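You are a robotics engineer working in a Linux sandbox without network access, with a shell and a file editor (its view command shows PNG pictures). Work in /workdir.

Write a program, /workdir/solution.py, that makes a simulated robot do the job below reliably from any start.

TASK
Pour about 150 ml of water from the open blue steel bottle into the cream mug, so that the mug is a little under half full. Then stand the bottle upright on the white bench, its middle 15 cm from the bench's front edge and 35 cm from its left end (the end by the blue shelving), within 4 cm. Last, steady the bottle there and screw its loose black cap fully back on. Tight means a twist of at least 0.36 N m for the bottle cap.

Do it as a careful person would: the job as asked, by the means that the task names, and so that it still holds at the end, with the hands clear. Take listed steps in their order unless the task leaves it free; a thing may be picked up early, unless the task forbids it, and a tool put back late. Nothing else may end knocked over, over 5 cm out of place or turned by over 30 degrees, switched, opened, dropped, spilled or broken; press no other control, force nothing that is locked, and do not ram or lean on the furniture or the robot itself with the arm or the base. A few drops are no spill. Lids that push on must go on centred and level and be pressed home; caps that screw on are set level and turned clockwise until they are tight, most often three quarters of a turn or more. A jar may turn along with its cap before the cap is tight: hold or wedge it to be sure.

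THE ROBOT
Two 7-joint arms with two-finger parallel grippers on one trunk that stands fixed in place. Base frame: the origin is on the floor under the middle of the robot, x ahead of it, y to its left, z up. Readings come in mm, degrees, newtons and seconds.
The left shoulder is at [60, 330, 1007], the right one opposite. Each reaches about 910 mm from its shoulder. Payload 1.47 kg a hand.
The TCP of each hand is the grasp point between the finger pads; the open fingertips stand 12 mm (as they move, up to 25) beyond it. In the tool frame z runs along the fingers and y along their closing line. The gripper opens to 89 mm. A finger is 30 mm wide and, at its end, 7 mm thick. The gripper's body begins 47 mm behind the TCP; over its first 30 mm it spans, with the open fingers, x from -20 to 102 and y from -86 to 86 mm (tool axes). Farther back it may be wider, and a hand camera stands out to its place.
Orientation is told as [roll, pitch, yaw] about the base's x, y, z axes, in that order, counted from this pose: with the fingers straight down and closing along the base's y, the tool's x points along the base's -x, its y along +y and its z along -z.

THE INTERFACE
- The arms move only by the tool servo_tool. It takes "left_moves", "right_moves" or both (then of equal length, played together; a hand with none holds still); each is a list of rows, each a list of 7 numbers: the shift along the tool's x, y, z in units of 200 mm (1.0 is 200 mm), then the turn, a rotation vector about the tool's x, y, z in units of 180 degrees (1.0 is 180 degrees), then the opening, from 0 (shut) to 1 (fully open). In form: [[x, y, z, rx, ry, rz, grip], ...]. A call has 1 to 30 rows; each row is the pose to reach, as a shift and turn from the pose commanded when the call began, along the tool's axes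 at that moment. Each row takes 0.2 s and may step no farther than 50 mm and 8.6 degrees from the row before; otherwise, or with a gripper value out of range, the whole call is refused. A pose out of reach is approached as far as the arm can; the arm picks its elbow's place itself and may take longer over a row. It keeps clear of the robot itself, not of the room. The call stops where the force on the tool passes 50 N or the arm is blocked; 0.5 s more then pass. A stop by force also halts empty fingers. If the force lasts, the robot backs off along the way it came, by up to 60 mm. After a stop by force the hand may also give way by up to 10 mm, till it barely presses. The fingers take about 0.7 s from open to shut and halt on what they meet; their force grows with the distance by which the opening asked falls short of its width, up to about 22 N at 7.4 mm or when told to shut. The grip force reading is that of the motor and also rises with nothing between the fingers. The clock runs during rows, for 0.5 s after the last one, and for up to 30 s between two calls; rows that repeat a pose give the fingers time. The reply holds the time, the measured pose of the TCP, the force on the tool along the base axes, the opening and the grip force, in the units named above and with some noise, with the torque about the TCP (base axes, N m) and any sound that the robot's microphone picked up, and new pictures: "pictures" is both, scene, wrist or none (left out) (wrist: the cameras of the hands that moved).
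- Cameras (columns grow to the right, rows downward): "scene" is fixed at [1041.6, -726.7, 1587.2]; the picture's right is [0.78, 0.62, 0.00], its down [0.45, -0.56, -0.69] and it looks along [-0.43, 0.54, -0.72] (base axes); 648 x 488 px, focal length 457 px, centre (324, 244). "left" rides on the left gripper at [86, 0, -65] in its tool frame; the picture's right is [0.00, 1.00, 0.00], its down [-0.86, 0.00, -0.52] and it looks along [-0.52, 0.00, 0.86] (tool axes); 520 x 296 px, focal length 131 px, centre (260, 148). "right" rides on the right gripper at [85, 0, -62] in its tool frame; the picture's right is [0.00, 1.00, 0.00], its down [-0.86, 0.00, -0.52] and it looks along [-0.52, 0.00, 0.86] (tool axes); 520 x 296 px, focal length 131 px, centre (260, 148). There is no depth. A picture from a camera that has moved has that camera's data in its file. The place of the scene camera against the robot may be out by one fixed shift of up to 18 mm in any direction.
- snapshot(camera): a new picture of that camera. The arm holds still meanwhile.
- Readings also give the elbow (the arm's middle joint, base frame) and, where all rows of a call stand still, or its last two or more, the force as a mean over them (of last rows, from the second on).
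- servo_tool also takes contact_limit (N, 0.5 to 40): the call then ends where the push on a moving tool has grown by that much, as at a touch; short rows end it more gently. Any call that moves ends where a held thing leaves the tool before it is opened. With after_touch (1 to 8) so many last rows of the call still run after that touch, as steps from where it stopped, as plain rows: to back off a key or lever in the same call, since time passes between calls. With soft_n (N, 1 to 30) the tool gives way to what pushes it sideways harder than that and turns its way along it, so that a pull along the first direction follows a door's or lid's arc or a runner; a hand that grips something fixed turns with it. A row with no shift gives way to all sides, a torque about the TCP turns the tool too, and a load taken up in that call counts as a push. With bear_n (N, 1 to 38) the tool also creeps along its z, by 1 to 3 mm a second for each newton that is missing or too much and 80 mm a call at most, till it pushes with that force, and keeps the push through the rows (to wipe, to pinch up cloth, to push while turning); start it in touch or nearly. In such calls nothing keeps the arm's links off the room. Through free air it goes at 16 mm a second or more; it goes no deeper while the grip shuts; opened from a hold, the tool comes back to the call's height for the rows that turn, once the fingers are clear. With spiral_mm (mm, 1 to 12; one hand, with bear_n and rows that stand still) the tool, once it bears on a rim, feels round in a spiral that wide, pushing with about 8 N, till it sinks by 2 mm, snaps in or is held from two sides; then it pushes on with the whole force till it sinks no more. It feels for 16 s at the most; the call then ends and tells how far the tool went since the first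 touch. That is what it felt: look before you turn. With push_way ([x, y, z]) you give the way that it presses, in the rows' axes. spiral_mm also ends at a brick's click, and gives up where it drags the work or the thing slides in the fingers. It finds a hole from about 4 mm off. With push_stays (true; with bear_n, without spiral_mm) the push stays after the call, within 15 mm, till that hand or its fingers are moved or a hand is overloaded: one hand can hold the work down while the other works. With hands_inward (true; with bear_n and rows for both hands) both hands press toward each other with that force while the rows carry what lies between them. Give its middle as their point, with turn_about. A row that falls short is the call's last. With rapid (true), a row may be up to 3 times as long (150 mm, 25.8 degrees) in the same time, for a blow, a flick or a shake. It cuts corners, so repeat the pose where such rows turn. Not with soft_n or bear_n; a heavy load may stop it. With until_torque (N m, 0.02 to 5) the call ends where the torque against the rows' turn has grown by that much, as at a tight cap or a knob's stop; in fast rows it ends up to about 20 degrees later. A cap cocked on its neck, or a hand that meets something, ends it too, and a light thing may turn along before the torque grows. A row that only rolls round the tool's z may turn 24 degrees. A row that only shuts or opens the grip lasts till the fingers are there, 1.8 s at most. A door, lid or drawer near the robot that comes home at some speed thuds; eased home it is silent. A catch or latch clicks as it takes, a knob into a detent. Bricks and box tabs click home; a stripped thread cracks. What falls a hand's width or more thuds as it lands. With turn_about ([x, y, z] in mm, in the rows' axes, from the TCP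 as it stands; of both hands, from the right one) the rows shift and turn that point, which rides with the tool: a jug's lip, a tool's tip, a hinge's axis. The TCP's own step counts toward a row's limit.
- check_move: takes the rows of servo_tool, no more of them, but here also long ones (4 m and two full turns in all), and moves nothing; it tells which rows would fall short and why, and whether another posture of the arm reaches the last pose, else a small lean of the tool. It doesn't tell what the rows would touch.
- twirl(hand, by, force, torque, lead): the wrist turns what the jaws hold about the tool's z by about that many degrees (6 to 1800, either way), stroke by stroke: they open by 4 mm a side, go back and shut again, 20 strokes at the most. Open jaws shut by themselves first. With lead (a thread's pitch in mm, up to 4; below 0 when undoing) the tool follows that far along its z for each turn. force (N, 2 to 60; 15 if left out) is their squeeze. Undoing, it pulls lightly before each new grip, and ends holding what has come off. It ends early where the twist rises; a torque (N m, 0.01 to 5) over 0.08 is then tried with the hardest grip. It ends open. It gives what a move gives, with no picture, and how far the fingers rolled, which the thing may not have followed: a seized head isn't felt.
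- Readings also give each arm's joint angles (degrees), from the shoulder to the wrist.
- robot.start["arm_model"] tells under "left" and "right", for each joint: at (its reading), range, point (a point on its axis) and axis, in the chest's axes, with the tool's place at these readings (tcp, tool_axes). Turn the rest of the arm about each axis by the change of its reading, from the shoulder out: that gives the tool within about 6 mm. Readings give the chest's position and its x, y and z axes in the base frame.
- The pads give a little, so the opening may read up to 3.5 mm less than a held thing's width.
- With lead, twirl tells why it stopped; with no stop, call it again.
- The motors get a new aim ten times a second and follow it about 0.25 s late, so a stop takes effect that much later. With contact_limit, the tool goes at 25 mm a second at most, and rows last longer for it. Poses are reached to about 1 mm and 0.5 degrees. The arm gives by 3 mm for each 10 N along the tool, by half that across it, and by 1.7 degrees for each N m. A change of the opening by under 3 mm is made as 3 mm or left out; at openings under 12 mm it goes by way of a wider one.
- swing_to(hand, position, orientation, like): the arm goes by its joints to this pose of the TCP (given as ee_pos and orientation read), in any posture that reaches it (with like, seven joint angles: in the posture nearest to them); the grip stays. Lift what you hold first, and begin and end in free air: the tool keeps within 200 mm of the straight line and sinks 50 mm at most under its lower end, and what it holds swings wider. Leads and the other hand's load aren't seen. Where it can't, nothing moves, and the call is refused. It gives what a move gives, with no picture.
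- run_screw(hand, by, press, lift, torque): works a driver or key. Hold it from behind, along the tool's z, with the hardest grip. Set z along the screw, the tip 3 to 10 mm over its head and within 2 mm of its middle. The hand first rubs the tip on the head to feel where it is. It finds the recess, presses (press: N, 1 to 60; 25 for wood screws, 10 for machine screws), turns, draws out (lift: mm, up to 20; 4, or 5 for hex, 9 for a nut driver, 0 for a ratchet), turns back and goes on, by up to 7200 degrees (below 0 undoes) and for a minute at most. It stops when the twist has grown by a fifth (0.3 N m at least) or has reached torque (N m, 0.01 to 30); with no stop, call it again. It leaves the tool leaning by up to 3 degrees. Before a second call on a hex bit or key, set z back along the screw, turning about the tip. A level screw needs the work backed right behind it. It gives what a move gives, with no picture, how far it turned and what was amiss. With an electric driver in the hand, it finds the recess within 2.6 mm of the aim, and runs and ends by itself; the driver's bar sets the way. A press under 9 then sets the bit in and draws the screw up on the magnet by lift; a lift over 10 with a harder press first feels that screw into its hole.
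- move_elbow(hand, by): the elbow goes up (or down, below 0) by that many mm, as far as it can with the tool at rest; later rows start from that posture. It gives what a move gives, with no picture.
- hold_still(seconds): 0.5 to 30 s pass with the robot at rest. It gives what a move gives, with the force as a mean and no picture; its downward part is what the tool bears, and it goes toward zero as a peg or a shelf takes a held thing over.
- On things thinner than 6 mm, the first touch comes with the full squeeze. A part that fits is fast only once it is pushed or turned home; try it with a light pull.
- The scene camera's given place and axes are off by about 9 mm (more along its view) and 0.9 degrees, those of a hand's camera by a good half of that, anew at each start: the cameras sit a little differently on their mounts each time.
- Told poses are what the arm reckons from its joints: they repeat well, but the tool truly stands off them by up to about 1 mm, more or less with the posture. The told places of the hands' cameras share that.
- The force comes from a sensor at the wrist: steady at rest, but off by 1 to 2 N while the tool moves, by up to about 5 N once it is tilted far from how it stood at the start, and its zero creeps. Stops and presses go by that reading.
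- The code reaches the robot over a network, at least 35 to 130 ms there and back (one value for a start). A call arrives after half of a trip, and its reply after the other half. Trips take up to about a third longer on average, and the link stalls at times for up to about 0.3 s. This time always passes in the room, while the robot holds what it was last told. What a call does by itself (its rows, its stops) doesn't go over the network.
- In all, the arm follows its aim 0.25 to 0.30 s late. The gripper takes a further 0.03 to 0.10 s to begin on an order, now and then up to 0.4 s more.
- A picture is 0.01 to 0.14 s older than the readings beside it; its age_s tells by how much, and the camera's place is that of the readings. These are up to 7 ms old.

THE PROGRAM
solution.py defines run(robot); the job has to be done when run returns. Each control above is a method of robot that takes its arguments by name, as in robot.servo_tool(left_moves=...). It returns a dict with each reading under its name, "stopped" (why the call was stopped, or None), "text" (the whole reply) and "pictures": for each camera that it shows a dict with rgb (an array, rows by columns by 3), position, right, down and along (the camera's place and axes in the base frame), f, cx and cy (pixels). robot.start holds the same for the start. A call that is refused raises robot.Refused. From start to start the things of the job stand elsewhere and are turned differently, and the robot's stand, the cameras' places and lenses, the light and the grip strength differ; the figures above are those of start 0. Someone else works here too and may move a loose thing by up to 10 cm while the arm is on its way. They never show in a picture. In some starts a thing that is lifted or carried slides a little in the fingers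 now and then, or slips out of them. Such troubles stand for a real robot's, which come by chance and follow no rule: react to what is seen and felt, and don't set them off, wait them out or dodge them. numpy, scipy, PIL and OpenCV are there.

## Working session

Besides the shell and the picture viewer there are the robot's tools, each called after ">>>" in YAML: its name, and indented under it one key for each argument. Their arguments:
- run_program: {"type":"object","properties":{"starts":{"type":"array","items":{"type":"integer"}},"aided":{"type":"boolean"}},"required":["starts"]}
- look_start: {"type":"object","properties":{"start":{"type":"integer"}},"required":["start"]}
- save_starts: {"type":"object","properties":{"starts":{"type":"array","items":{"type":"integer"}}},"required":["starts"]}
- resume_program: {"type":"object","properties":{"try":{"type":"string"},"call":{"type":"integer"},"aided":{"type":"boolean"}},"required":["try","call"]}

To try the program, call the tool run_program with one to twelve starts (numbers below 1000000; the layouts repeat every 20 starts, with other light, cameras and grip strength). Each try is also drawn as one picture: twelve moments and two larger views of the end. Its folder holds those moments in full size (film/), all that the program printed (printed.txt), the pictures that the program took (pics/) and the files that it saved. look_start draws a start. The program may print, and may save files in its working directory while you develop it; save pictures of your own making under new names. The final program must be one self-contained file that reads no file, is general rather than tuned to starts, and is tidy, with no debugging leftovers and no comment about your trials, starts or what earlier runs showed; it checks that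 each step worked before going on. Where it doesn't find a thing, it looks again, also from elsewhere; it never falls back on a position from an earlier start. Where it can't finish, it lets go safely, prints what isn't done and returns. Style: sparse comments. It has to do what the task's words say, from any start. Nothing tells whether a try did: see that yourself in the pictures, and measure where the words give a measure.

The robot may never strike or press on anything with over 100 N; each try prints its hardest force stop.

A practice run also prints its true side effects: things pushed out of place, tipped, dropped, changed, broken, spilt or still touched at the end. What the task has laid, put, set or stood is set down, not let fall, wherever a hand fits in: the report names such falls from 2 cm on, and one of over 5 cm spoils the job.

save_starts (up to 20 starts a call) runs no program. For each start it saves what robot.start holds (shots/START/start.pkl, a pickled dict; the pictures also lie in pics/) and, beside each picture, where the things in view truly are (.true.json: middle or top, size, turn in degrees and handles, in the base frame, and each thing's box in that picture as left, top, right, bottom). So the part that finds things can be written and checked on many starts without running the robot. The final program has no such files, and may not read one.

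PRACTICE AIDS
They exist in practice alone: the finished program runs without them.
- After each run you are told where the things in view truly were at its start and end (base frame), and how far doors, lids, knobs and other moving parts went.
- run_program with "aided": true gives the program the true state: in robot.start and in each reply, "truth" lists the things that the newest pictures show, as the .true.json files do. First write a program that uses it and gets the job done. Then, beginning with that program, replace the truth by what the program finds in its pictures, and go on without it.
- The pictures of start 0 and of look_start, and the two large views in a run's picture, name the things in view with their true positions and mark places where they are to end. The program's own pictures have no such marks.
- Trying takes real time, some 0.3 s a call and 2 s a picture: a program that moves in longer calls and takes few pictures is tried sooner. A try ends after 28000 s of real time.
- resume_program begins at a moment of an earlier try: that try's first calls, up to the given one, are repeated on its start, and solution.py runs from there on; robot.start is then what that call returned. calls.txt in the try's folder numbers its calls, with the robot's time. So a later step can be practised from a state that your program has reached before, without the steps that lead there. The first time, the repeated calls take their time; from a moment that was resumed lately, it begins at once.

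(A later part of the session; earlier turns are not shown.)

```bash
cd /workdir/src; cat f_job.py | sed -n 1,380p
```

```text
# ---------------------------------------------------------------- the ways of the job

POUR_HOLD, STEADY_HOLD = Hold((-118, 0, 0)), Hold((-92, 0, 0))
STAND_OFF = 85.0
CAP_GRIP_Z, CAP_OPENING = 26.5, 0.75            # the TCP over the cap's lower edge; the fingers round the cap
OPEN_HAND, CAP_FINGERS = hand_balls(FULL_GAP), hand_balls(CAP_OPENING * FULL_GAP)
CAP_HAND = np.vstack([CAP_FINGERS, np.c_[ring(CAP_R - 8, 17, 6), np.full(6, 9.0)]])


def at_cap(place, R):
    """The TCP that has the pads on a cap's sides and the fingertips just off the bench."""
    return place + (CAP_GRIP_Z - 20 + 15 * np.abs(R[..., 2, :1])) * UP - 20 * R[..., 2]


class Ways:
    """Plans for one arm, among the things as they stand. With alone, the other arm is taken to be out of the way."""

    def __init__(self, sight, arm, other, alone=False):
        self.arm, self.other, self.bench, self.places = arm, other, sight.bench, sight.places
        self.balls = other.balls()[:1] if alone else other.balls()

    def room(self, *without):
        posts = [post for name, p in self.places.items() if name not in without for post in posts_of(name, p)]
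        return Room(self.bench, posts, self.balls)

    def home(self):
        routes = self.arm.routes().branch(yaw=range(0, 360, 45))
        return routes.enter(self.arm.home, tool_axes(routes["yaw"]), self.room(), OPEN_HAND)

    def tour(self, out):
        """Poses for pictures from several sides and heights, out along a heading from the shoulder."""
        centre = at_height(self.arm.shoulder + 470 * heading(out), HOVER_Z)
        stops = [((-20, 0, 60), 110, 100), ((30, 60, 0), 140, 125), ((30, -50, 50), 180, 135),
                 ((-10, -60, -10), 215, 105), ((20, 50, 20), 250, 115)]
        routes, room, poses = self.arm.routes(), self.room(), []
        for shift, yaw, dip in stops:
            pose = centre + turn(UP, out) @ shift, tool_axes(out + yaw, dip)
            with contextlib.suppress(NoWay):
                if poses:
                    routes = routes.best().move("stop", *pose, room, OPEN_HAND, 4)
                else:
                    routes = routes.enter(*pose, room, OPEN_HAND)
                poses.append(pose)
        return routes, poses

    def to_bottle(self, hold):
        bottle, room = self.places["bottle"], self.room()
        routes = self.arm.routes().branch(grasp=bearing(bottle - self.arm.shoulder) + np.arange(-120, 121, 15))
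        p, R = hold.upright(bottle, routes["grasp"])
        routes = routes.enter(at_height(p - STAND_OFF * R[..., 2], HOVER_Z), R, room, OPEN_HAND)
        p, R = routes.pose("entry")
        routes = routes.move("before", at_height(p, BENCH_Z - hold.foot[0]), R, room, OPEN_HAND, 5)
        return routes.move("grasp", *hold.upright(bottle, routes["grasp"]), self.room("bottle"), OPEN_HAND, 2).best(60)

    def carry(self, routes, name, place, yaw, hold, steps):
        """The bottle up to one of two heights and across at that height, if possible low and over the bench."""
        room = self.room("bottle")
        routes.notes.update({name + " to": np.broadcast_to(place, (len(routes.q), 3)), name + " yaw": yaw})
        routes = routes.branch(height=(CARRY_LOW, CARRY_HIGH))
        inside = np.min(self.bench.coords(routes[name + " to"]), axis=0)
        routes.cost += 0.4 * (routes["height"] > CARRY_LOW) + 0.5 * ramp(inside, 45, 10)
        p, R, _, _ = routes.kin.forward(routes.q)
        foot = at_height(p + R @ hold.foot, BENCH_Z + routes["height"])
        routes = routes.move(name + " lift", *hold.upright(foot, bearing(R[..., 2])), room, hold.balls, 1)
        foot = at_height(routes[name + " to"], BENCH_Z + routes["height"])
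        return routes.move(name, *hold.upright(foot, routes[name + " yaw"]), room, hold.balls, steps)

    def to_mug(self, routes, hold):
        room, mug = self.room("bottle"), self.places["mug"]
        routes = routes.branch(side=(-1, 1), swivel=np.arange(-90, 91, 22.5))
        routes.notes["yaw"] = bearing(routes.kin.forward(routes.q)[1][..., 2]) + routes["swivel"]
        _, places, axes = (np.array(both) for both in zip(hold.pouring(-1), hold.pouring(1)))

        def pose(routes, roll):
            side, about = (routes["side"] > 0).astype(int), turn(UP, routes["yaw"])
            return mug + apply(about, places[side, roll]), about @ axes[side, roll]

        p, R = pose(routes, 0)
        routes = self.carry(routes, "beside", p + R @ hold.foot, routes["yaw"], hold, 7).best(400)
        routes = routes.move("ready", *pose(routes, 0), room, hold.balls, 1)
        routes.notes["upright"] = routes.q
        routes = routes.follow([pose(routes, roll) for roll in range(10, 101, 10)], room, hold.balls).best(40)
        routes.q = routes["upright"]
        return routes

    def to_stand(self, routes, hold, place):
        room = self.room("bottle")
        routes = routes.branch(stand=bearing(place - self.arm.shoulder) + np.arange(-90, 91, 15))
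        routes = self.carry(routes, "over", place, routes["stand"], hold, 9).best(80)
        routes = routes.move("down", *hold.upright(place, routes["stand"]), room, OPEN_HAND, 1)
        p, R = routes.pose("down")
        routes = routes.move("away", p - STAND_OFF * R[..., 2], R, room, OPEN_HAND, 2)
        p, R = routes.pose("away")
        return routes.move("up", at_height(p, HOVER_Z), R, room, OPEN_HAND, 4)

    def to_cap(self, places, dips=(90,)):
        """Down to the cap at the first place in reach, with the fingers as upright as may be, and up again."""
        room, shoulder = self.room("cap"), self.arm.shoulder
        routes = self.arm.routes().branch(yaw=np.arange(-180, 180, 20), dip=dips, which=range(len(places)))
        routes.cost += routes["which"] + np.abs(routes["dip"] - 90) / 15
        R = tool_axes(routes["yaw"], routes["dip"])
        p = at_cap(np.array(places)[routes["which"].astype(int)], R)
        routes.mark("cap", p, R)
        if not self.arm.holds:
            routes = routes.enter(at_height(p + 0.25 * (shoulder - p), HOVER_Z), R, room, CAP_HAND)
        routes = routes.branch(short=(0, 0.06, 0.12))
        routes.cost += 2 * routes["short"]
        p, R = routes.pose("cap")
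        routes = routes.move("above", at_height(p + routes["short"][:, None] * (shoulder - p), CLEAR_Z), R,
                             room, CAP_HAND, 14 if self.arm.holds else 3)
        routes.notes["aloft"] = routes.q
        for name, height in (("over", 105), ("near", 15)):
            p, R = routes.pose("cap")
            routes = routes.move(name, p + height * UP, R, room, CAP_FINGERS, 3)
        routes.q = routes["aloft"]
        return routes.best(40)

    def to_offer(self):
        """The held cap to between the arms, with the fingers pointing at the other arm."""
        routes = self.arm.routes().branch(roll=range(0, 360, 30), swivel=(-20, 0, 20), dip=(0, 25))
        routes.cost += np.abs(routes["swivel"]) / 100 + routes["dip"] / 50
        middle = at_height(self.bench.point(80, self.bench.coords(np.zeros(3))[1]), HOVER_Z)
        across = bearing(self.other.shoulder - self.arm.shoulder)
        R = tool_axes(across + routes["swivel"], routes["dip"]) @ turn(UP, routes["roll"])
        routes = routes.move("offer", middle, R, self.room(), CAP_HAND, 8)
        p, R = routes.pose("offer")
        return routes.move("back", p - 90 * R[..., 2], R, self.room(), CAP_HAND, 2)

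    def to_offered(self, middle, R):
        """In along the fingers to the middle of the cap in the other hand."""
        room, routes = self.room(), self.arm.routes().branch(roll=(-90, 90))
        routes = routes.enter(middle - 110 * R[:, 2], R @ turn(UP, routes["roll"]), room, CAP_HAND)
        p = middle - (CAP_GRIP_Z - CAP_H / 2) * R[:, 2]
        return routes.move("meeting", p, routes.pose("entry")[1], room, CAP_FINGERS, 3)

    def aside(self, routes):
        """To where the cap waits while the other hand comes in: over the bench, on this arm's side of the spot."""
        side = np.sign((self.arm.shoulder - self.other.shoulder) @ self.bench.v)
        routes = routes.branch(swivel=np.arange(-90, 91, 45), inside=(120, 50, -60))
        routes.cost += 0.5 * ramp(routes["inside"], 120, -60)
        place = at_height(self.bench.point(routes["inside"], SPOT[1] + 240 * side), HOVER_Z)
        R = turn(UP, routes["swivel"]) @ routes.kin.forward(routes.q)[1]
        return routes.move("aside", place, R, self.room("cap"), CAP_HAND, 8).best(40)

    def to_neck(self, routes):
        neck = self.places["bottle"] + BOTTLE_H * UP
        routes = routes.branch(swivel=np.arange(-120, 121, 20))
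        routes.notes["yaw"] = bearing(-routes.kin.forward(routes.q)[1][..., 0]) + routes["swivel"]
        R = tool_axes(routes["yaw"])
        routes = routes.move("look", neck - R @ (50, 0, CAP_GRIP_Z + 20), R, self.room("cap"), CAP_HAND, 8)
        R = tool_axes(routes["yaw"])
        routes = routes.move("neck", neck + (CAP_GRIP_Z - 10) * UP, R, self.room("cap", "bottle"), CAP_HAND, 2)
        routes.cost += 0.3 * shortfall(175 - np.abs(routes.q[:, 6]), 110, 0)
        return routes

    def to_steady(self, capping):
        """To a low grip on the bottle that leaves room for the other arm in its capping posture."""
        routes = self.to_bottle(STEADY_HOLD)
        routes.cost += routes.strain(routes.q, Room(self.bench, [], self.other.balls(capping.q[0])), OPEN_HAND)
        return routes


# ---------------------------------------------------------------- pouring

class Pour:
    """Tips the held bottle over the mug and weighs out the water."""

    def __init__(self, arm, plan, weight, before):
        self.arm, self.side, self.about = arm, plan["side"], turn(UP, plan["yaw"])
        self.water = Water(weight, self.time, before)
        self.tilts = self.places = self.axes = None

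    @property
    def time(self):
        return self.arm.link.last["time"] - 0.25

    @property
    def tilt(self):
        return math.degrees(math.acos(min(self.arm.R[2, 0], 1.0)))

    def aim(self, hold, mug):
        self.tilts, places, axes = hold.pouring(self.side)
        self.places, self.axes = mug + places @ self.about.T, self.about @ axes

    def pose(self, tilt):
        at = np.interp(tilt, self.tilts, np.arange(len(self.tilts)))
        i = min(int(at), len(self.tilts) - 2)
        return (self.places[i] + (at - i) * (self.places[i + 1] - self.places[i]),
                self.axes[i] @ turn(UP, self.side * (at - i)))

    def tip_to(self, tilt, pace=4.0):
        start = self.tilt
        steps = np.linspace(start, tilt, math.ceil(abs(tilt - start) / pace + 1e-6) + 1)[1:]
        try:
            self.arm.follow([self.pose(step) for step in steps])
        finally:
            self.water.run(self.time - 0.2 * len(steps), start)
            self.water.run(self.time, start, self.tilt)
            self.water.moved()
            note("POUR move", self.time, start, self.tilt, len(steps))

    def weigh(self):
        load = self.arm.weigh()
        self.water.run(self.time, self.tilt)
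        self.water.weighed(load, self.tilt)
        note("POUR weigh", self.time, self.tilt, load, self.water.poured)

    def weigh_at(self, tilts):
        for tilt in tilts:
            self.tip_to(tilt, 3.0)
            self.weigh()

    def stream(self, wanted):
        """Keep up a thin stream till what is missing will run out while the bottle tips back."""
        water, settled = self.water, True
        for _ in range(60):
            flow, missing = water.mean(water.flow(self.tilt)), wanted - water.poured
            if missing < 0.9 * flow + 1 or self.tilt > 112:
                return
            step = water.tilt_for(np.clip(missing / 2.5, 5, 14), 1) - self.tilt
            tip = step > 0.9 and (settled or flow < 2)
            if tip:
                self.tip_to(self.tilt + min(step, 3.5))
            settled = not tip
            self.weigh()

    def look(self, locate, tilt):
        """Aim afresh; returns the volume seen in the mug."""
        self.tip_to(tilt)
        hold, mug, view = locate()
        self.aim(hold, mug)
        return water_in_mug(view, mug)

    def measure_out(self, locate):
        """Most of the water, a look at its level, and the rest. Weighings before and after are at the same tilt."""
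        water, seen = self.water, [self.look(locate, 40)]
        for wanted in (POUR_ML - 25, POUR_ML, POUR_ML, POUR_ML):
            if water.poured < wanted - 7:
                rest = max(water.tilt_for(0, 3) - 4, 60)
                self.weigh_at(rest + np.array([-20, -10]))
                seen.append(self.look(locate, min(rest - 5, 66)))
                water.gauged(seen)
                self.weigh_at(rest + np.array([0, -1, 0, -1]))
                self.stream(wanted)
                self.tip_to(rest - 1)
                self.weigh_at(rest + np.array([0, -1, 0, -1]))
                seen = [self.look(locate, tilt) for tilt in (56, 44)]
                note("   gauged", water.poured, np.array(seen, float), rest)
                water.gauged(seen)


# ---------------------------------------------------------------- the job

class Job:
    def __init__(self, robot):
        self.link = Link(robot)
        self.arms = [Arm(self.link, hand) for hand in HANDS]
        self.sight = Sight(self.link, self.arms)
        self.hold = self.weight = self.cap_foot = self.cap_dip = None
        self.poured, self.filled, self.capped, self.oriented = 0.0, False, False, False

    @property
    def places(self):
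        return self.sight.places

    @property
    def spot(self):
        return self.sight.bench.point(*SPOT)

    @property
    def standing(self):
        return "bottle" in self.places and apart(self.places["bottle"], self.spot) < 30

    def crowds_cap(self, place):
        return "cap" in self.places and apart(self.places["cap"], place) < CAP_ROOM

    def other(self, arm):
        return self.arms[arm is self.arms[0]]

    def holding(self, name):
        return next((arm for arm in self.arms if arm.holds == name), None)

    def ways(self, arm, alone=False):
        return Ways(self.sight, arm, self.other(arm), alone)

    def choose_arm(self, plan_of):
        """The arm with the cheaper plan, and that plan once the other arm is parked."""
        costs = {}
        for arm in self.arms:
            with contextlib.suppress(NoWay):
                costs[arm] = plan_of(self.ways(arm, alone=True)).cost
        note("   costs", [(arm.hand, round(float(cost), 2)) for arm, cost in costs.items()])
        if not costs:
            raise NoWay("neither arm has a safe way")
        arm = min(costs, key=costs.get)
        self.park(self.other(arm))
        return arm, plan_of(self.ways(arm))

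    def free_place(self, name, near):
        """The nearest place on the bench's front strip where a thing stands clear; the cap also keeps off the spot."""
        feet = self.sight.bench.point(*np.meshgrid(np.arange(60, SPOT[0] + 1, 5), np.arange(80, 1100, 5))).reshape(-1, 3)
        others = [p for other, p in self.places.items() if other != name]
        for p in others + [self.spot] * (name == "cap"):
            feet = feet[np.linalg.norm(feet - p, axis=1) > CAP_ROOM + (14 if name == "cap" else 6)]
        return feet[np.linalg.norm(feet - near, axis=1).argmin()]

    # ---- empty hands

    def go(self, arm, plan):
        arm.swing(plan["posture"])
        arm.move(*plan.pose("entry"))

    def park(self, arm):
        if apart(arm.p, arm.home) > 20:
            self.go(arm, self.ways(arm).home().choice())

    def let_go(self, arm):
        """Open the fingers and draw them off the bottle, or back from the cap."""
        arm.holds = None
        arm.grip(1.0 if arm.level else CAP_OPENING)
        if arm.level and "bottle" in self.places:
            ahead = (self.places["bottle"] - arm.p) @ arm.R[:, 2]
            arm.move(arm.p - np.clip(STAND_OFF - ahead, 0, STAND_OFF) * arm.R[:, 2], mm=15)

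    def withdraw(self, arm):
        if arm.low:
            self.let_go(arm)
            arm.rise()

    def survey(self):
        names, views = ["bottle", "mug"] + ["cap"] * (not self.capped), []
        for offset in (0, 30, -30):
            for arm in self.arms:
                self.park(self.other(arm))
                if arm.opening < 1:
                    arm.grip(1.0)
                views.append(self.sight.look(arm.hand))
                routes, poses = self.ways(arm).tour(arm.ahead + offset)
                note("tour", arm.hand, len(poses))
                if poses:
                    arm.swing(routes.choice()["posture"])
                for pose in poses:
                    arm.move(*pose, mm=38, deg=6.5)
                    views.append(self.sight.look(arm.hand))
            missing = self.sight.take_in(views, names)
            if not missing:
                break
        if missing not in ([], ["cap"]):
            raise Setback(f"the {missing[0]} was not found")
        self.oriented = True
        self.sight.watch()

    # ---- the bottle

    def grip_bottle(self, arm, plan, hold):
        """Come up to the bottle in steps, looking at each, and shut the fingers. Returns the empty hand's load."""
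        arm.grip(1.0)
        self.go(arm, plan)
        self.sight.watch()
        loads = []
        for above, back, within in ((150, STAND_OFF, 20), (75, STAND_OFF, 20), (0, STAND_OFF, 20),
                                    (0, 55, 20), (0, 28, 6), (0, 0, 6)):
            self.sight.follow("bottle", self.sight.look(arm.hand), within)
            p, R = hold.upright(self.places["bottle"], plan["grasp"])
            arm.ease(p + above * UP - back * R[:, 2], R)
            if not above:
                loads.append(arm.weigh())
        arm.grip(0.0)
        if not arm.feels(BOTTLE_R):
            raise Setback("the fingers missed the bottle")
        return np.mean(loads)

    def take_bottle(self):
        self.empty_hands()
        place = self.free_place("bottle", self.spot)

        def plan_of(ways):
            routes = ways.to_bottle(POUR_HOLD)
```

```bash
cd /workdir/src; cat f_job.py | sed -n 380,701p
```

```text
            routes = ways.to_bottle(POUR_HOLD)
            return ways.to_stand(routes if self.filled else ways.to_mug(routes, POUR_HOLD), POUR_HOLD, place).choice()

        arm, plan = self.choose_arm(plan_of)
        note("take", arm.hand, plan.cost, plan["grasp"], plan["posture"])
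        tare = self.grip_bottle(arm, plan, POUR_HOLD)
        arm.holds, self.hold = "bottle", POUR_HOLD
        del self.places["bottle"]
        loads = []
        for step in (12, 8, 8):
            arm.move(arm.p + step * UP, mm=10)
            loads.append(arm.weigh())
        self.weight = np.mean(loads) - tare
        note("weight", self.weight, loads, tare)
        self.check_hold(arm)
        if np.ptp(loads) > 0.8 or self.weight < 0.7 * Water.EMPTY_N:
            raise Setback("the bottle slid in the fingers")
        return arm

    def check_hold(self, arm):
        """See how the bottle sits in the fingers; returns the view past it."""
        view = self.sight.look(arm.hand)
        fit = held_bottle(view)
        note("   held", fit.grip_foot, fit.lean, round(100 * fit.score), round(100 * fit.support), fit.found, arm.gap)
        if fit.found:
            self.hold = Hold(fit.grip_foot)
        if not (fit.found and arm.feels(BOTTLE_R)):
            raise Setback("the bottle is not where the fingers took it")
        if np.linalg.norm(self.hold.foot - POUR_HOLD.foot) > 15 or fit.lean > 7:
            raise Setback("the bottle slid in the fingers")
        return view.behind(SHAPES["bottle"].balls(fit.foot, fit.frame))

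    def carry_bottle(self, arm, plan, name, careful=True):
        """Along a planned carry, with a look at the hold and at the other things after each stretch."""
        arm.move(*plan.pose(name + " lift"), mm=20, deg=4)
        rows = arm.line(*plan.pose(name), 20, 4)
        count = math.ceil(len(rows) / 12) if careful else 1
        for i in range(count):
            arm.move(*rows[(i + 1) * len(rows) // count - 1], mm=20, deg=4)
            if careful:
                self.check_hold(arm)
                self.sight.watch()

    def fill_mug(self, arm):
        ways = self.ways(arm)
        place = self.free_place("bottle", self.spot)
        plan = ways.to_stand(ways.to_mug(arm.routes(), self.hold), self.hold, place).choice()
        note("to mug", plan.cost, plan["side"], plan["yaw"], plan.pose("beside")[0])
        self.carry_bottle(arm, plan, "beside")
        pour = Pour(arm, plan, self.weight, self.poured)
        pour.aim(self.hold, self.places["mug"])
        arm.move(*pour.pose(0), mm=20, deg=4)

        def locate():
            view = self.check_hold(arm)
            self.sight.follow("mug", view, 14)
            return self.hold, self.places["mug"], view

        try:
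            pour.measure_out(locate)
            self.filled = True
        finally:
            with contextlib.suppress(Setback):
                pour.tip_to(0)
            self.weight -= (pour.water.poured - self.poured) * Water.N_PER_ML
            self.poured = pour.water.poured
            self.filled |= self.poured > POUR_ML - 15
            note("poured", self.poured, "fill", pour.water.mean(pour.water.fill), "rate", pour.water.mean(pour.water.rate), self.link.last["time"])
        if pour.tilt > 5:
            raise Setback("the bottle did not come back upright")
        self.check_hold(arm)

    def stand_bottle(self, arm, place, careful=True):
        plan = self.ways(arm).to_stand(arm.routes(), self.hold, place).choice()
        note("to stand", plan.cost, plan["stand"], plan.pose("over")[0])
        self.carry_bottle(arm, plan, "over", careful)
        arm.ease(*self.hold.upright(place + 20 * UP, plan["stand"]))
        self.set_bottle_down(arm)

    def set_bottle_down(self, arm):
        """Straight down till the bench bears it; one that has slipped down already stays where it is."""
        start, foot = arm.p, arm.p + arm.R @ self.hold.foot
        if arm.feels(BOTTLE_R) and not arm.touch(start - max(foot[2] - BENCH_Z + 15, 15) * UP, 3):
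            arm.move(start)
            raise Setback("the bottle did not meet the bench")
        note("down", arm.p + arm.R @ self.hold.foot, arm.link.last["time"])
        self.places["bottle"] = at_height(foot, BENCH_Z)
        self.let_go(arm)
        view = self.sight.look(arm.hand)
        arm.rise()
        self.sight.follow("bottle", view, 25)

    def put_bottle_down(self, arm):
        """At the nearest free place, or right where it is if it can't be carried."""
        foot = arm.p + arm.R @ self.hold.foot
        if arm.feels(BOTTLE_R) and foot[2] > BENCH_Z + 10:
            with contextlib.suppress(Setback):
                self.stand_bottle(arm, self.free_place("bottle", foot), careful=False)
        if arm.holds:
            self.set_bottle_down(arm)

    def settle_bottle(self):
        """Pour, if that is still to do, and stand the bottle as near to its spot as leaves room round the cap."""
        if self.filled and "bottle" in self.places and not self.crowds_cap(self.places["bottle"]):
            if self.standing or self.crowds_cap(self.spot):
                return
        arm = self.holding("bottle") or self.take_bottle()
        if not self.filled:
            self.fill_mug(arm)
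        self.stand_bottle(arm, self.free_place("bottle", self.spot))

    # ---- the cap

    def take_cap(self, arm, plan):
        """Down in steps, looking at each. A cap that lies upside down is turned over and put down again."""
        note("cap", arm.hand, plan.cost, plan["posture"], plan["dip"])
        arm.grip(CAP_OPENING)
        self.go(arm, plan)
        self.sight.watch()
        arm.move(*plan.pose("above"))
        R, self.cap_dip = plan.pose("cap")[1], plan["dip"]
        for above, within in ((105, 20), (40, 12), (0, 5)):
            view = self.sight.look(arm.hand)
            self.sight.follow("cap", view, within)
            arm.ease(at_cap(self.places["cap"], R) + above * UP, R)
        self.grip_cap(arm)
        place = self.places.pop("cap")
        arm.move(arm.p + 30 * UP, mm=15)
        if self.cap_dip == 90:
            self.cap_foot = held_cap(self.sight.look(arm.hand), CAP_GRIP_Z * UP, (1.5, 0.3, 0.3))
        for name in ("over", "above"):
            self.check_cap(arm)
            arm.move(*plan.pose(name))
        if self.cap_dip == 90 and upside_down(view, place):
            self.put_cap_down(self.hand_over(arm))
            raise Moved("the cap lay upside down")

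    def grip_cap(self, arm):
        arm.grip(0.0)
        arm.holds = "cap"
        self.check_cap(arm)

    def check_cap(self, arm):
        if not arm.feels(CAP_R):
            arm.holds = None
            raise Setback("the cap is not in the fingers")

    def hand_over(self, arm):
        """The other hand takes the cap from its far side, fingers crosswise; returns that hand."""
        taker, offer = self.other(arm), self.ways(arm).to_offer().choice()
        arm.move(*offer.pose("offer"))
        middle = arm.p + arm.R @ (self.cap_foot - CAP_H / 2 * UP)
        plan = self.ways(taker).to_offered(middle, arm.R @ FINGERS_DOWN).choice()
        note("meeting", offer.cost, offer["roll"], offer["swivel"], offer["dip"], plan.cost, plan["roll"], self.cap_foot)
        taker.grip(CAP_OPENING)
        self.go(taker, plan)
        taker.ease(*plan.pose("meeting"))
        self.grip_cap(taker)
        arm.holds = None
        arm.grip(CAP_OPENING)
        arm.move(*offer.pose("back"), mm=15)
        return taker

    def put_cap_down(self, arm):
        self.park(self.other(arm))
        places = [self.free_place("cap", self.spot + share * (arm.shoulder - self.spot)) for share in (0.1, 0.4, 0.7)]
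        plan = self.ways(arm).to_cap(places, [self.cap_dip]).choice()
        for name in ("above", "over"):
            arm.move(*plan.pose(name))
        arm.ease(plan.pose("cap")[0] + 20 * UP)
        self.check_cap(arm)
        arm.touch(arm.p - 30 * UP, 3)
        self.places["cap"] = places[int(plan["which"])]
        self.let_go(arm)
        for name in ("over", "above"):
            arm.move(*plan.pose(name))
        arm.rise()

    def shift_cap(self):
        arm, plan = self.choose_arm(lambda ways: ways.to_cap([self.places["cap"]], (90, 120, 65)).choice())
        self.take_cap(arm, plan)
        self.put_cap_down(arm)

    def fetch_cap(self):
        """Into the hand that is to screw it on; if that hand can't get at it, it is shifted first."""
        def plan_of(ways):
            plan = ways.to_neck(ways.aside(ways.to_cap([self.places["cap"]]))).choice()
            plan.cost += self.ways(ways.other, alone=True).to_steady(plan).choice().cost
            return plan

        if "cap" not in self.places:
            raise Setback("the cap was not found")
        try:
            arm, plan = self.choose_arm(plan_of)
        except NoWay:
            self.shift_cap()
            arm, plan = self.choose_arm(plan_of)
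        self.take_cap(arm, plan)
        arm.move(*plan.pose("aside"))
        self.check_cap(arm)
        return arm

    def seat_cap(self, arm, plan, spiral):
        """Set the cap level on the neck, feeling for it if it lands on the rim; tells whether it went on."""
        arm.move(*plan.pose("look"))
        self.check_cap(arm)
        view, R = self.sight.look(arm.hand), arm.R
        self.cap_foot = held_cap(view, self.cap_foot, (0.3, 0.3, 3))
        cap = np.c_[arm.p + (self.cap_foot + ring(11, -9, 8)) @ R.T, np.full(8, 16.0)]
        rim = find_neck(view.behind(cap), self.places["bottle"]) - R @ self.cap_foot
        for height in (15, 4, 4):
            arm.ease(rim + height * UP, R)
        for rows, feel in ((12, {}), (3, {"spiral_mm": spiral})):
            reply = arm.servo([(arm.p, arm.R)] * rows, bear_n=6, **feel)
            note("pressed", feel, (arm.p - rim) @ R, arm.reading("force"), reply["stopped"], arm.link.last["time"])
            if rim[2] - arm.p[2] > 6.5:
                return True
        arm.move(arm.p + 20 * UP, mm=10)
        return False

    def tighten_cap(self, arm):
        """Tight means the torque is reached after the cap has run down its thread."""
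        rolled, top = 0.0, arm.p[2]
        for _ in range(3):
            reply = self.link.call("twirl", hand=arm.hand, by=720, force=20, torque=TWIST, lead=4)
            rolled += abs(reply["fingers rolled"])
            note("twirl", top - arm.p[2], reply["stopped"], reply["fingers rolled"], arm.gap, reply.get("sound"), arm.link.last["time"])
            if reply["stopped"]:
                break
        arm.holds, arm.opening = None, arm.gap / FULL_GAP
        return "torque" in (reply["stopped"] or "") and rolled > 150

    def unscrew_cap(self, arm):
        self.link.call("twirl", hand=arm.hand, by=-540, force=20, lead=-4)
        self.grip_cap(arm)

    def lift_cap(self, arm):
        """Up from the neck; a cap that the thread holds is left there."""
        if arm.touch(arm.p + 20 * UP, 12):
            self.let_go(arm)
        arm.rise()

    def screw_cap(self, arm):
        steady, waiting = self.other(arm), (arm.p, arm.R)
        plan = self.ways(steady).to_steady(self.ways(arm, alone=True).to_neck(arm.routes()).choice()).choice()
        note("steady", plan.cost, plan["grasp"], plan["posture"])
        self.grip_bottle(steady, plan, STEADY_HOLD)
        if not self.standing:
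            raise Moved("the bottle has moved")
        plan = self.ways(arm).to_neck(arm.routes()).choice()
        note("neck", plan.cost, plan["yaw"], plan.q)
        if not any(self.seat_cap(arm, plan, spiral) for spiral in (5, 6, 8)):
            raise Setback("the cap does not go onto the neck")
        self.capped = self.tighten_cap(arm)
        if not self.capped:
            self.unscrew_cap(arm)
            raise Setback("the cap did not run down its thread")
        arm.move(arm.p + 30 * UP, mm=12)
        arm.move(*plan.pose("look"))
        arm.move(*waiting)
        self.let_go(steady)
        view = self.sight.look(steady.hand)
        self.withdraw(steady)
        self.sight.follow("bottle", view, 25)

    # ---- the whole

    def empty_hands(self):
        """Set down what is held, and bring both hands up clear of the bench."""
        for arm in sorted(self.arms, key=lambda arm: -arm.p[2]):
            if arm.holds == "bottle":
                self.put_bottle_down(arm)
            elif not arm.feels(CAP_R):
                arm.holds = None
            elif arm.holds == "cap" and arm.low:
                self.lift_cap(arm)
            self.withdraw(arm)
            if self.other(arm).low and not self.other(arm).holds:
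                self.park(arm)
        if self.holding("cap"):
            self.put_cap_down(self.holding("cap"))

    def work(self):
        """Do what is left of the job, from whatever state it is in."""
        if not self.oriented:
            self.empty_hands()
            self.survey()
        for arm in self.arms:
            if not arm.holds:
                self.withdraw(arm)
        self.settle_bottle()
        if not self.standing and self.crowds_cap(self.spot):
            self.shift_cap()
            self.settle_bottle()
        if self.standing and not self.capped:
            self.screw_cap(self.holding("cap") or self.fetch_cap())
        if not self.standing:
            raise Moved("the bottle is off its spot")

    def undone(self):
        steps = {f"pouring {POUR_ML:.0f} ml ({self.poured:.0f} ml are in the mug)": self.poured > POUR_ML - 25,
                 "standing the bottle on its spot": self.standing, "screwing the cap on": self.capped}
        return [step for step, done in steps.items() if not done]


def run(robot):
    job, setbacks = Job(robot), []
    while len(setbacks) < 16 and all(setbacks.count(words) < 6 for words in setbacks):
        try:
            job.work()
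            break
        except Setback as setback:
            print(f"Setback: {setback}.")
            setbacks.append(str(setback))
            note("SETBACK", setback, job.link.last["time"])
            job.oriented &= isinstance(setback, Moved)
    for _ in range(2):
        with contextlib.suppress(Setback):
            job.empty_hands()
    undone = job.undone()
    print("Not done: " + "; ".join(undone) + "." if undone else f"Done: about {job.poured:.0f} ml poured.")
    note("END", job)
```

```bash
cd /workdir/src; cat a_geom.py c_arm.py z_dev.py y_faults.py
```

```text
"""Pour 150 ml from the bottle into the mug, stand the bottle on its spot and screw its cap on.

Lengths are in mm, angles in degrees, volumes in ml, positions in the robot's base frame.
"""
import contextlib
import copy
import itertools
import math
import warnings

import cv2
import numpy as np
from scipy.ndimage import gaussian_filter1d, minimum_filter1d
from scipy.optimize import least_squares
from scipy.spatial.transform import Rotation

POUR_ML = 150.0
SPOT = (150.0, 350.0)           # from the bench's front edge and from its left end
TWIST = 0.58                    # N m at the wrist; well over what counts as tight
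BENCH_Z = 760.0
BOTTLE_R, BOTTLE_H, LIP_R = 38.0, 213.0, 18.5
MUG_R, MUG_H, HANDLE_R = 39.0, 95.0, 78.0
MUG_INNER_R, MUG_FLOOR = 36.0, 7.5
CAP_R, CAP_H = 23.0, 18.0
FULL_GAP = 89.0
CLEAR_Z, HOVER_Z = BENCH_Z + 265, BENCH_Z + 340
CAP_ROOM = 116.0                # a hand gets down to the cap only so far from the bottle
CARRY_LOW, CARRY_HIGH = 35.0, 130.0

HANDS = ("left", "right")
X, Y, UP = np.eye(3)
FINGERS_DOWN = np.diag([-1.0, 1.0, -1.0])


class Setback(Exception):
    """A step did not work out."""


class NoWay(Setback):
    """No safe motion was found."""


class Moved(Setback):
    """A thing was seen at a new place, so the way to it has to be planned again."""


# ---------------------------------------------------------------- geometry

def rotvec(v):
    return Rotation.from_rotvec(v).as_matrix()


def logrot(R):
    return Rotation.from_matrix(R).as_rotvec()


def turn(axis, deg):
    return rotvec(np.radians(deg)[..., None] * axis)


def unit(v):
    return v / np.linalg.norm(v, axis=-1, keepdims=True)


def apply(R, v):
    return (R @ np.asarray(v, float)[..., None])[..., 0]


def heading(deg):
    return apply(turn(UP, deg), X)


def bearing(v):
    return np.degrees(np.arctan2(v[..., 1], v[..., 0]))


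def wrap(deg):
    return (deg + 180.0) % 360.0 - 180.0


def at_height(p, z):
    p = np.array(p, float)
    p[..., 2] = z
    return p


def apart(a, b):
    return float(np.hypot(a[0] - b[0], a[1] - b[1]))


def ring(radius, z, count):
    return radius * heading(np.arange(count) * 360.0 / count) + z * UP


def from_rpy(rpy):
    return Rotation.from_euler("xyz", rpy, degrees=True).as_matrix() @ FINGERS_DOWN


def to_rpy(R):
    with warnings.catch_warnings():
        warnings.simplefilter("ignore")
        return Rotation.from_matrix(R @ FINGERS_DOWN).as_euler("xyz", degrees=True).tolist()


def tool_axes(yaw, dip=90.0):
    """Fingers pointing along the heading yaw and dip degrees below the level."""
    return turn(UP, yaw) @ turn(Y, dip - 90.0) @ FINGERS_DOWN


class Kinematics:
    """One arm's joints; works on many postures at once."""

    def __init__(self, model, chest):
        self.at = np.array(model["at"], float)
        self.axis = unit(np.array(model["axis"], float))
        self.point = np.array(model["point"], float) + chest
        self.low, self.high = np.array(model["range"], float).T
        self.tcp = np.array(model["tcp"], float) + chest
        self.axes = Rotation.from_matrix(np.array(model["tool_axes"], float).T).as_matrix()
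        self.cross = np.cross(np.eye(3), self.axis[:, None])

    def forward(self, q):
        d = np.radians(q - self.at)[..., None, None]
        steps = np.eye(3) + np.sin(d) * self.cross + (1 - np.cos(d)) * (self.cross @ self.cross)
        R, t = np.eye(3), np.zeros((len(q), 3))
        joints, axes = np.empty((2, len(q), 7, 3))
        for i in range(7):
            joints[:, i] = R @ self.point[i] + t
            axes[:, i] = R @ self.axis[i]
            R = R @ steps[:, i]
            t = joints[:, i] - R @ self.point[i]
        return R @ self.tcp + t, R @ self.axes, joints, axes

    def solve(self, q, p, R, rounds):
        """Least joint motion toward the poses, as the robot does it; also what is left to go."""
        for i in range(rounds + 1):
            tp, tR, joints, axes = self.forward(q)
            error = np.c_[(p - tp) / 300, logrot(R @ tR.swapaxes(1, 2))]
            size = np.linalg.norm(error, axis=1)
            if i == rounds:
                return q, size * 300
            J = np.concatenate([np.cross(axes, tp[:, None] - joints) / 300, axes], axis=2)
            error *= np.minimum(1, 0.5 / (size + 1e-9))[:, None]
            gram = J.swapaxes(1, 2) @ J + 1e-3 * np.eye(6)
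            q = q + np.degrees(J @ np.linalg.solve(gram, error[..., None]))[..., 0]

    def links(self, q):
        """The tool's pose, and balls (x, y, z, radius) that cover the arm: upper arm, elbow, wrist and the rest."""
        p, R, joints, axes = self.forward(q)
        shoulder, elbow, wrist, back = joints[:, 1], joints[:, 3], joints[:, 5], joints[:, 6]
        along = unit(p - back)
        forearm = axes[:, 4] * np.sum((elbow - wrist) * axes[:, 4], axis=1)[:, None]
        balls = [((shoulder + elbow) / 2, 70), (elbow, 72), (wrist, 60), (back - 95 * along, 56),
                 (back - 45 * along, 50), (back + 5 * along, 44)]
        balls += [(wrist + share * forearm, 58) for share in (0.2, 0.4, 0.6, 0.8)]
        return p, R, np.stack([np.c_[c, np.full(len(q), r)] for c, r in balls], axis=1)


def hand_balls(gap):
    """Balls that cover the gripper and its camera, in the tool frame; the fingers come first."""
    tip = 12 + 0.25 * (FULL_GAP - gap)
    sides = [(8, gap / 2 + 4, tip - 8, 8), (-8, gap / 2 + 4, tip - 8, 8), (0, gap / 2 + 7, -14, 16),
             (0, gap / 2 + 14, -38, 18), (0, gap / 4 + 43, -62, 22), (0, 30, -95, 38)]
    middle = [(86, 0, -65, 19), (62, 0, -85, 24), (70, 0, -110, 24), (-52, 0, -95, 26), (0, 0, -125, 44)]
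    return np.array([(x, s * y, z, r) for x, y, z, r in sides for s in (1, -1)] + middle, float)


def carried(balls, p, R):
    centres = balls[:, :3] @ R.swapaxes(-1, -2) + p[..., None, :]
    return np.concatenate([centres, np.broadcast_to(balls[:, 3:], centres.shape[:-1] + (1,))], axis=-1)


class Bench:
    """The bench's frame: u runs in from the front edge, v along it from the left end."""

    def __init__(self, corner, yaw):
        self.corner, self.yaw = at_height(corner, BENCH_Z), yaw
        self.u, self.v = heading(yaw), heading(yaw - 90.0)

    def point(self, u, v):
        return self.corner + np.multiply.outer(u, self.u) + np.multiply.outer(v, self.v)

    def coords(self, p):
        return (p - self.corner) @ self.u, (p - self.corner) @ self.v


class Room:
    """What a motion must keep clear of. Behind the bench's free front strip, clutter is assumed."""
    CLUTTER = ((255, 150, 40), (360, 0, 70), (285, 660, 160), (500, 0, 450), (0, 1280, 300))
    ROBOT = (((60, 330), 65, 300), ((60, -330), 65, 300), ((-40, 0), 45, 900))

    def __init__(self, bench, posts, balls):
        self.bench, self.posts, self.balls = bench, [*posts, *self.ROBOT], balls

    def gaps(self, balls, covered=0.0):
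        """How far each ball is from its nearest obstacle, with the whole bench covered up to a height."""
        c, radius = balls[..., :3], balls[..., 3]
        x, y, z = c[..., 0], c[..., 1], c[..., 2] - BENCH_Z

        def gap(*beyond):
            return np.sqrt(sum(np.maximum(b, 0) ** 2 for b in beyond))

        gaps = [gap(x - 165, np.abs(y) - 455, z + 15), gap(x + 250)]
        gaps += [gap(np.hypot(x - p[0], y - p[1]) - r, z - height) for p, r, height in self.posts]
        if self.bench is None:
            gaps.append(gap(z - BOTTLE_H))
        else:
            u, v = self.bench.coords(c)
            gaps += [gap(-u, -v, z - covered), gap(v + 330)]
            gaps += [gap(u0 - u, v0 - v, z - height) for u0, v0, height in self.CLUTTER]
        others = c @ (-2 * self.balls[:, :3].T) + np.sum(self.balls[:, :3] ** 2, axis=1)
        others = np.sqrt((others + np.sum(c * c, axis=-1, keepdims=True)).clip(0)) - self.balls[:, 3]
        return np.minimum(np.min(gaps, axis=0), others.min(axis=-1)) - radius


def posts_of(name, p):
    """A thing as upright cylinders: place, radius, height."""
    shapes = {"bottle": ((BOTTLE_R, 175), (22, BOTTLE_H + 6)), "cap": ((CAP_R, CAP_H),),
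              "mug": ((MUG_R, MUG_H), (HANDLE_R, MUG_H - 10))}
    return [(p, r, height) for r, height in shapes[name]]


# ---------------------------------------------------------------- the arms

class Link:
    """The robot, and its newest readings."""

    def __init__(self, robot):
        self.robot, self.last = robot, robot.start

    def call(self, name, **arguments):
        try:
            reply = getattr(self.robot, name)(**arguments)
        except self.robot.Refused as refusal:
            raise Setback(f"{name} was refused: {refusal}") from None
        self.last = {**self.last, **reply}
        return reply


class Arm:
    def __init__(self, link, hand):
        self.link, self.hand, self.opening, self.holds = link, hand, 1.0, None
        start = link.robot.start
        self.kin = Kinematics(start["arm_model"][hand], np.array(start["chest position"], float))
        self.shoulder = self.kin.point[0]
        self.home = self.shoulder + (300, 120 * np.sign(self.shoulder[1]), 170)
        self.ahead = float(bearing(self.p - self.shoulder))

    def reading(self, name):
        return np.array(self.link.last[f"{self.hand}_{name}"], float)

    @property
    def p(self):
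        return self.reading("ee_pos")

    @property
    def R(self):
        return from_rpy(self.reading("orientation"))

    @property
    def gap(self):
        return float(self.reading("finger_gap"))

    @property
    def low(self):
        return self.p[2] < HOVER_Z - 20

    @property
    def level(self):
        return abs(self.R[2, 2]) < 0.5

    def feels(self, radius):
        return abs(self.gap - 2 * radius + 1.5) < 4

    def routes(self):
        return Routes(self.kin, self.reading("joint angles"))

    def balls(self, q=None):
        p, R, links = self.kin.links((self.reading("joint angles") if q is None else q)[None])
        return np.vstack([links[0], carried(hand_balls(self.gap), p[0], R[0])])

    def servo(self, poses, **options):
        p0, R0 = self.p, self.R
        rows = [[*(R0.T @ (p - p0) / 200).tolist(), *(logrot(R0.T @ R) / np.pi).tolist(), self.opening]
                for p, R in poses]
        return self.link.call("servo_tool", **{self.hand + "_moves": rows}, **options)

    def follow(self, poses, **options):
        for first in range(0, len(poses), 30):
            stopped = self.servo(poses[first:first + 30], **options)["stopped"]
            if stopped:
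                raise Setback(f"the {self.hand} arm was stopped: {stopped}")
        p, R = poses[-1]
        if np.linalg.norm(self.p - p) > 8 or np.linalg.norm(logrot(R.T @ self.R)) > 0.07:
            raise Setback(f"the {self.hand} arm fell short")

    def line(self, p, R, mm, deg):
        """Rows along a straight way that start and end gently."""
        p0, R0 = self.p, self.R
        spin = logrot(R0.T @ R)
        count = math.ceil(1.3 * max(np.linalg.norm(p - p0) / mm, np.degrees(np.linalg.norm(spin)) / deg, 0.1))
        t = np.arange(1, count + 1) / count
        return [(p0 + s * (p - p0), R0 @ rotvec(s * spin)) for s in t - 0.3 * np.sin(2 * np.pi * t) / (2 * np.pi)]

    def move(self, p, R=None, mm=30.0, deg=6.0):
        self.follow(self.line(p, self.R if R is None else R, mm, deg))

    def ease(self, p, R=None):
        """A slow move close to things, which an unexpected touch ends."""
        self.follow(self.line(p, self.R if R is None else R, 8, 2), contact_limit=6)

    def touch(self, p, limit):
        """Go toward p till something is met; tells whether it was."""
        p0, R = self.p, self.R
        count = int(np.clip(np.linalg.norm(p - p0) / 2, 1, 30))
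        poses = [(p0 + (p - p0) * (i + 1) / count, R) for i in range(count)]
        return bool(self.servo(poses, contact_limit=limit)["stopped"])

    def rise(self):
        """Up over all that stands on the bench; fingers that point down get that high only near the shoulder."""
        p, inward = self.p, 0.0
        if not self.level:
            self.move(at_height(p, max(p[2], CLEAR_Z)))
            inward = max(1 - 480 / apart(p, self.shoulder), 0)
        self.move(at_height(p + inward * (self.shoulder - p), HOVER_Z))

    def grip(self, opening):
        self.opening = opening
        self.servo([(self.p, self.R)] * 2)

    def swing(self, posture):
        """To a posture along the straight way in the joints, in short swings; a refused stage is left out."""
        start = self.reading("joint angles")
        count = math.ceil((np.abs(posture - start).max() - 4) / 40)
        for stage in range(1, count + 1):
            q = start + (posture - start) * stage / count
            p, R, _, _ = self.kin.forward(q[None])
            try:
                reply = self.link.call("swing_to", hand=self.hand, position=p[0].tolist(),
                                       orientation=to_rpy(R[0]), like=q.tolist())
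            except Setback:
                if stage == count:
                    raise
                continue
            if reply["stopped"]:
                raise Setback(f"the {self.hand} arm was stopped: {reply['stopped']}")
            note("   swung", round(np.abs(self.reading("joint angles") - q).max()), round(np.linalg.norm(self.reading("elbow") - self.kin.links(q[None])[2][0, 1, :3])), stage, count, q.round().tolist(), self.reading("joint angles").round().tolist())

    def weigh(self, seconds=0.5):
        """The downward load on the tool in N, with the sensor's offset."""
        return -self.link.call("hold_still", seconds=seconds)[self.hand + "_mean force"][2]



# ---------------------------------------------------------------- development only
import pickle, sys
LOG = {"truth": {}}


def note(*words):
    if words[0] == "END":
        return peek(words[1])
    with open("pour.txt" if str(words[0]).startswith("POUR") else "notes.txt", "a") as f:
        print(*[np.round(w, 2) if isinstance(w, (np.ndarray, float)) else w for w in words], file=f)


def traced(call):
    def wrapper(self, name, **arguments):
        reply = call(self, name, **arguments)
        for t in reply.get("truth", []):
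            LOG["truth"][t["name"]] = t
        with open("trace.txt", "a") as f:
            print(name, {k: v for k, v in arguments.items() if "moves" not in k and k not in ("like", "position", "orientation")}, reply.get("time"),
                  *[(h[0], reply.get(h + "_ee_pos"), reply.get(h + "_force"), reply.get(h + "_finger_gap")) for h in HANDS],
                  reply.get("stopped") or "", [l for l in reply.get("text", "").split("\n") if "sound" in l or "heard" in l] or "", file=f)
        if name == "snapshot":
            sight = sys._getframe(1).f_locals.get("self")
            entry = dict(tag=sys._getframe(2).f_code.co_name, pictures=reply["pictures"], truth=reply.get("truth", []), known=dict(LOG["truth"]),
                         mounts={k: c.mount.copy() for k, c in sight.cameras.items()}, places=dict(sight.places),
                         state={k: v for k, v in self.last.items() if k not in ("pictures", "truth", "text")})
            with open("log.pkl", "ab") as f:
                pickle.dump(entry, f)
        return reply
    return wrapper


Link.call = traced(Link.call)


def peek(job):
    if not PEEK or "mug" not in job.places:
        return
    mug = job.places["mug"]
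    def plan_of(ways):
        routes = ways.arm.routes().branch(yaw=range(0, 360, 30))
        R = tool_axes(routes["yaw"], 90)
        p = mug + 225 * UP + 115 * R[..., 0] - R @ (86, 0, -65)
        routes.mark("peek", p, R)
        routes = routes.enter(at_height(p, HOVER_Z), R, ways.room(), OPEN_HAND)
        return routes.move("peek", *routes.pose("peek"), ways.room(), OPEN_HAND, 4).choice()
    with contextlib.suppress(Setback):
        arm, plan = job.choose_arm(plan_of)
        job.go(arm, plan)
        arm.move(*plan.pose("peek"))
        job.sight.look(arm.hand)
        arm.move(*plan.pose("entry"))


PEEK = True


# ---------------------------------------------------------------- fault injection (development only)
import os
FAULTS = ["bottle", "mug", "mug blind", "cap", "seat", "twirl", "off spot", "hold", "calls", "calls", "bottle late", "calls"]


def pick_fault(robot):
    seed = int(np.asarray(robot.start["pictures"]["scene"]["rgb"]).sum())
    for k in range(len(FAULTS)):
        try:
            os.mkdir(f"/tmp/fault_{BATCH}_{k}")
            return FAULTS[k], np.random.default_rng(seed)
        except FileExistsError:
            pass
        except OSError:
            break
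    return FAULTS[seed % len(FAULTS)], np.random.default_rng(seed)


def once(cls, name, before=None, after=None, skip=0, times=1):
    original, count = getattr(cls, name), [0]

    def wrapper(self, *a, **k):
        count[0] += 1
        active = skip < count[0] <= skip + times
        if active and before:
            before(self, *a)
        out = original(self, *a, **k)
        return after(self, out) if active and after else out
    setattr(cls, name, wrapper)


plain_run = run


def run(robot):
    fault, rng = pick_fault(robot)
    print("FAULT", fault)
    note("FAULT", fault)

    def shift(name):
        def do(job, *a):
            for _ in range(200):
                p = job.places[name] + rng.uniform(55, 100) * heading(rng.uniform(0, 360))
                u, v = job.sight.bench.coords(p)
                if 50 < u < 200 and all(apart(p, q) > 125 for n, q in job.places.items() if n != name) and (name == "bottle" or apart(p, job.spot) > 135):
                    break
            note("FAULT shifts", name, job.places[name], p)
            job.places[name] = p
        return do

    def fail(*a):
        raise Setback("injected")
    if fault == "bottle":
        once(Job, "take_bottle", shift("bottle"))
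    if fault == "bottle late":
        once(Job, "take_cap", shift("mug"))
        def nudge(job, *a):
            job.places["bottle"] = job.places["bottle"] + 28 * heading(rng.uniform(0, 360))
        once(Job, "screw_cap", nudge)
    if fault.startswith("mug"):
        once(Job, "fill_mug", shift("mug"))
        if "blind" in fault:
            Sight.watch = lambda self: None
    if fault == "cap":
        once(Job, "take_cap", shift("cap"))
    if fault == "seat":
        plain, count = find_neck, [0]
        def off(view, foot):
            count[0] += 1
            return plain(view, foot) + (13 if count[0] <= 3 else 0) * heading(rng.uniform(0, 360))
        globals()["find_neck"] = off
    if fault == "twirl":
        once(Job, "tighten_cap", after=lambda job, out: False)
    if fault == "off spot":
        once(Job, "free_place", after=lambda job, out: out)
        plain_stand, count = Job.stand_bottle, [0]
        def stand(job, arm, place, careful=True):
            count[0] += 1
            plain_stand(job, arm, place - (55 if count[0] == 1 else 0) * job.sight.bench.v, careful)
        Job.stand_bottle = stand
    if fault == "hold":
        once(Job, "check_hold", after=fail, skip=int(rng.integers(1, 6)))
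        once(Job, "check_cap", after=fail, skip=int(rng.integers(0, 3)))
    if fault == "calls":
        first = int(rng.integers(8, 60))
        for at in (first, first + int(rng.integers(30, 70)), first + int(rng.integers(110, 150))):
            note("FAULT at", at)
            once(Arm, "follow", after=fail, skip=at)
    plain_run(robot)


BATCH = "a"
```

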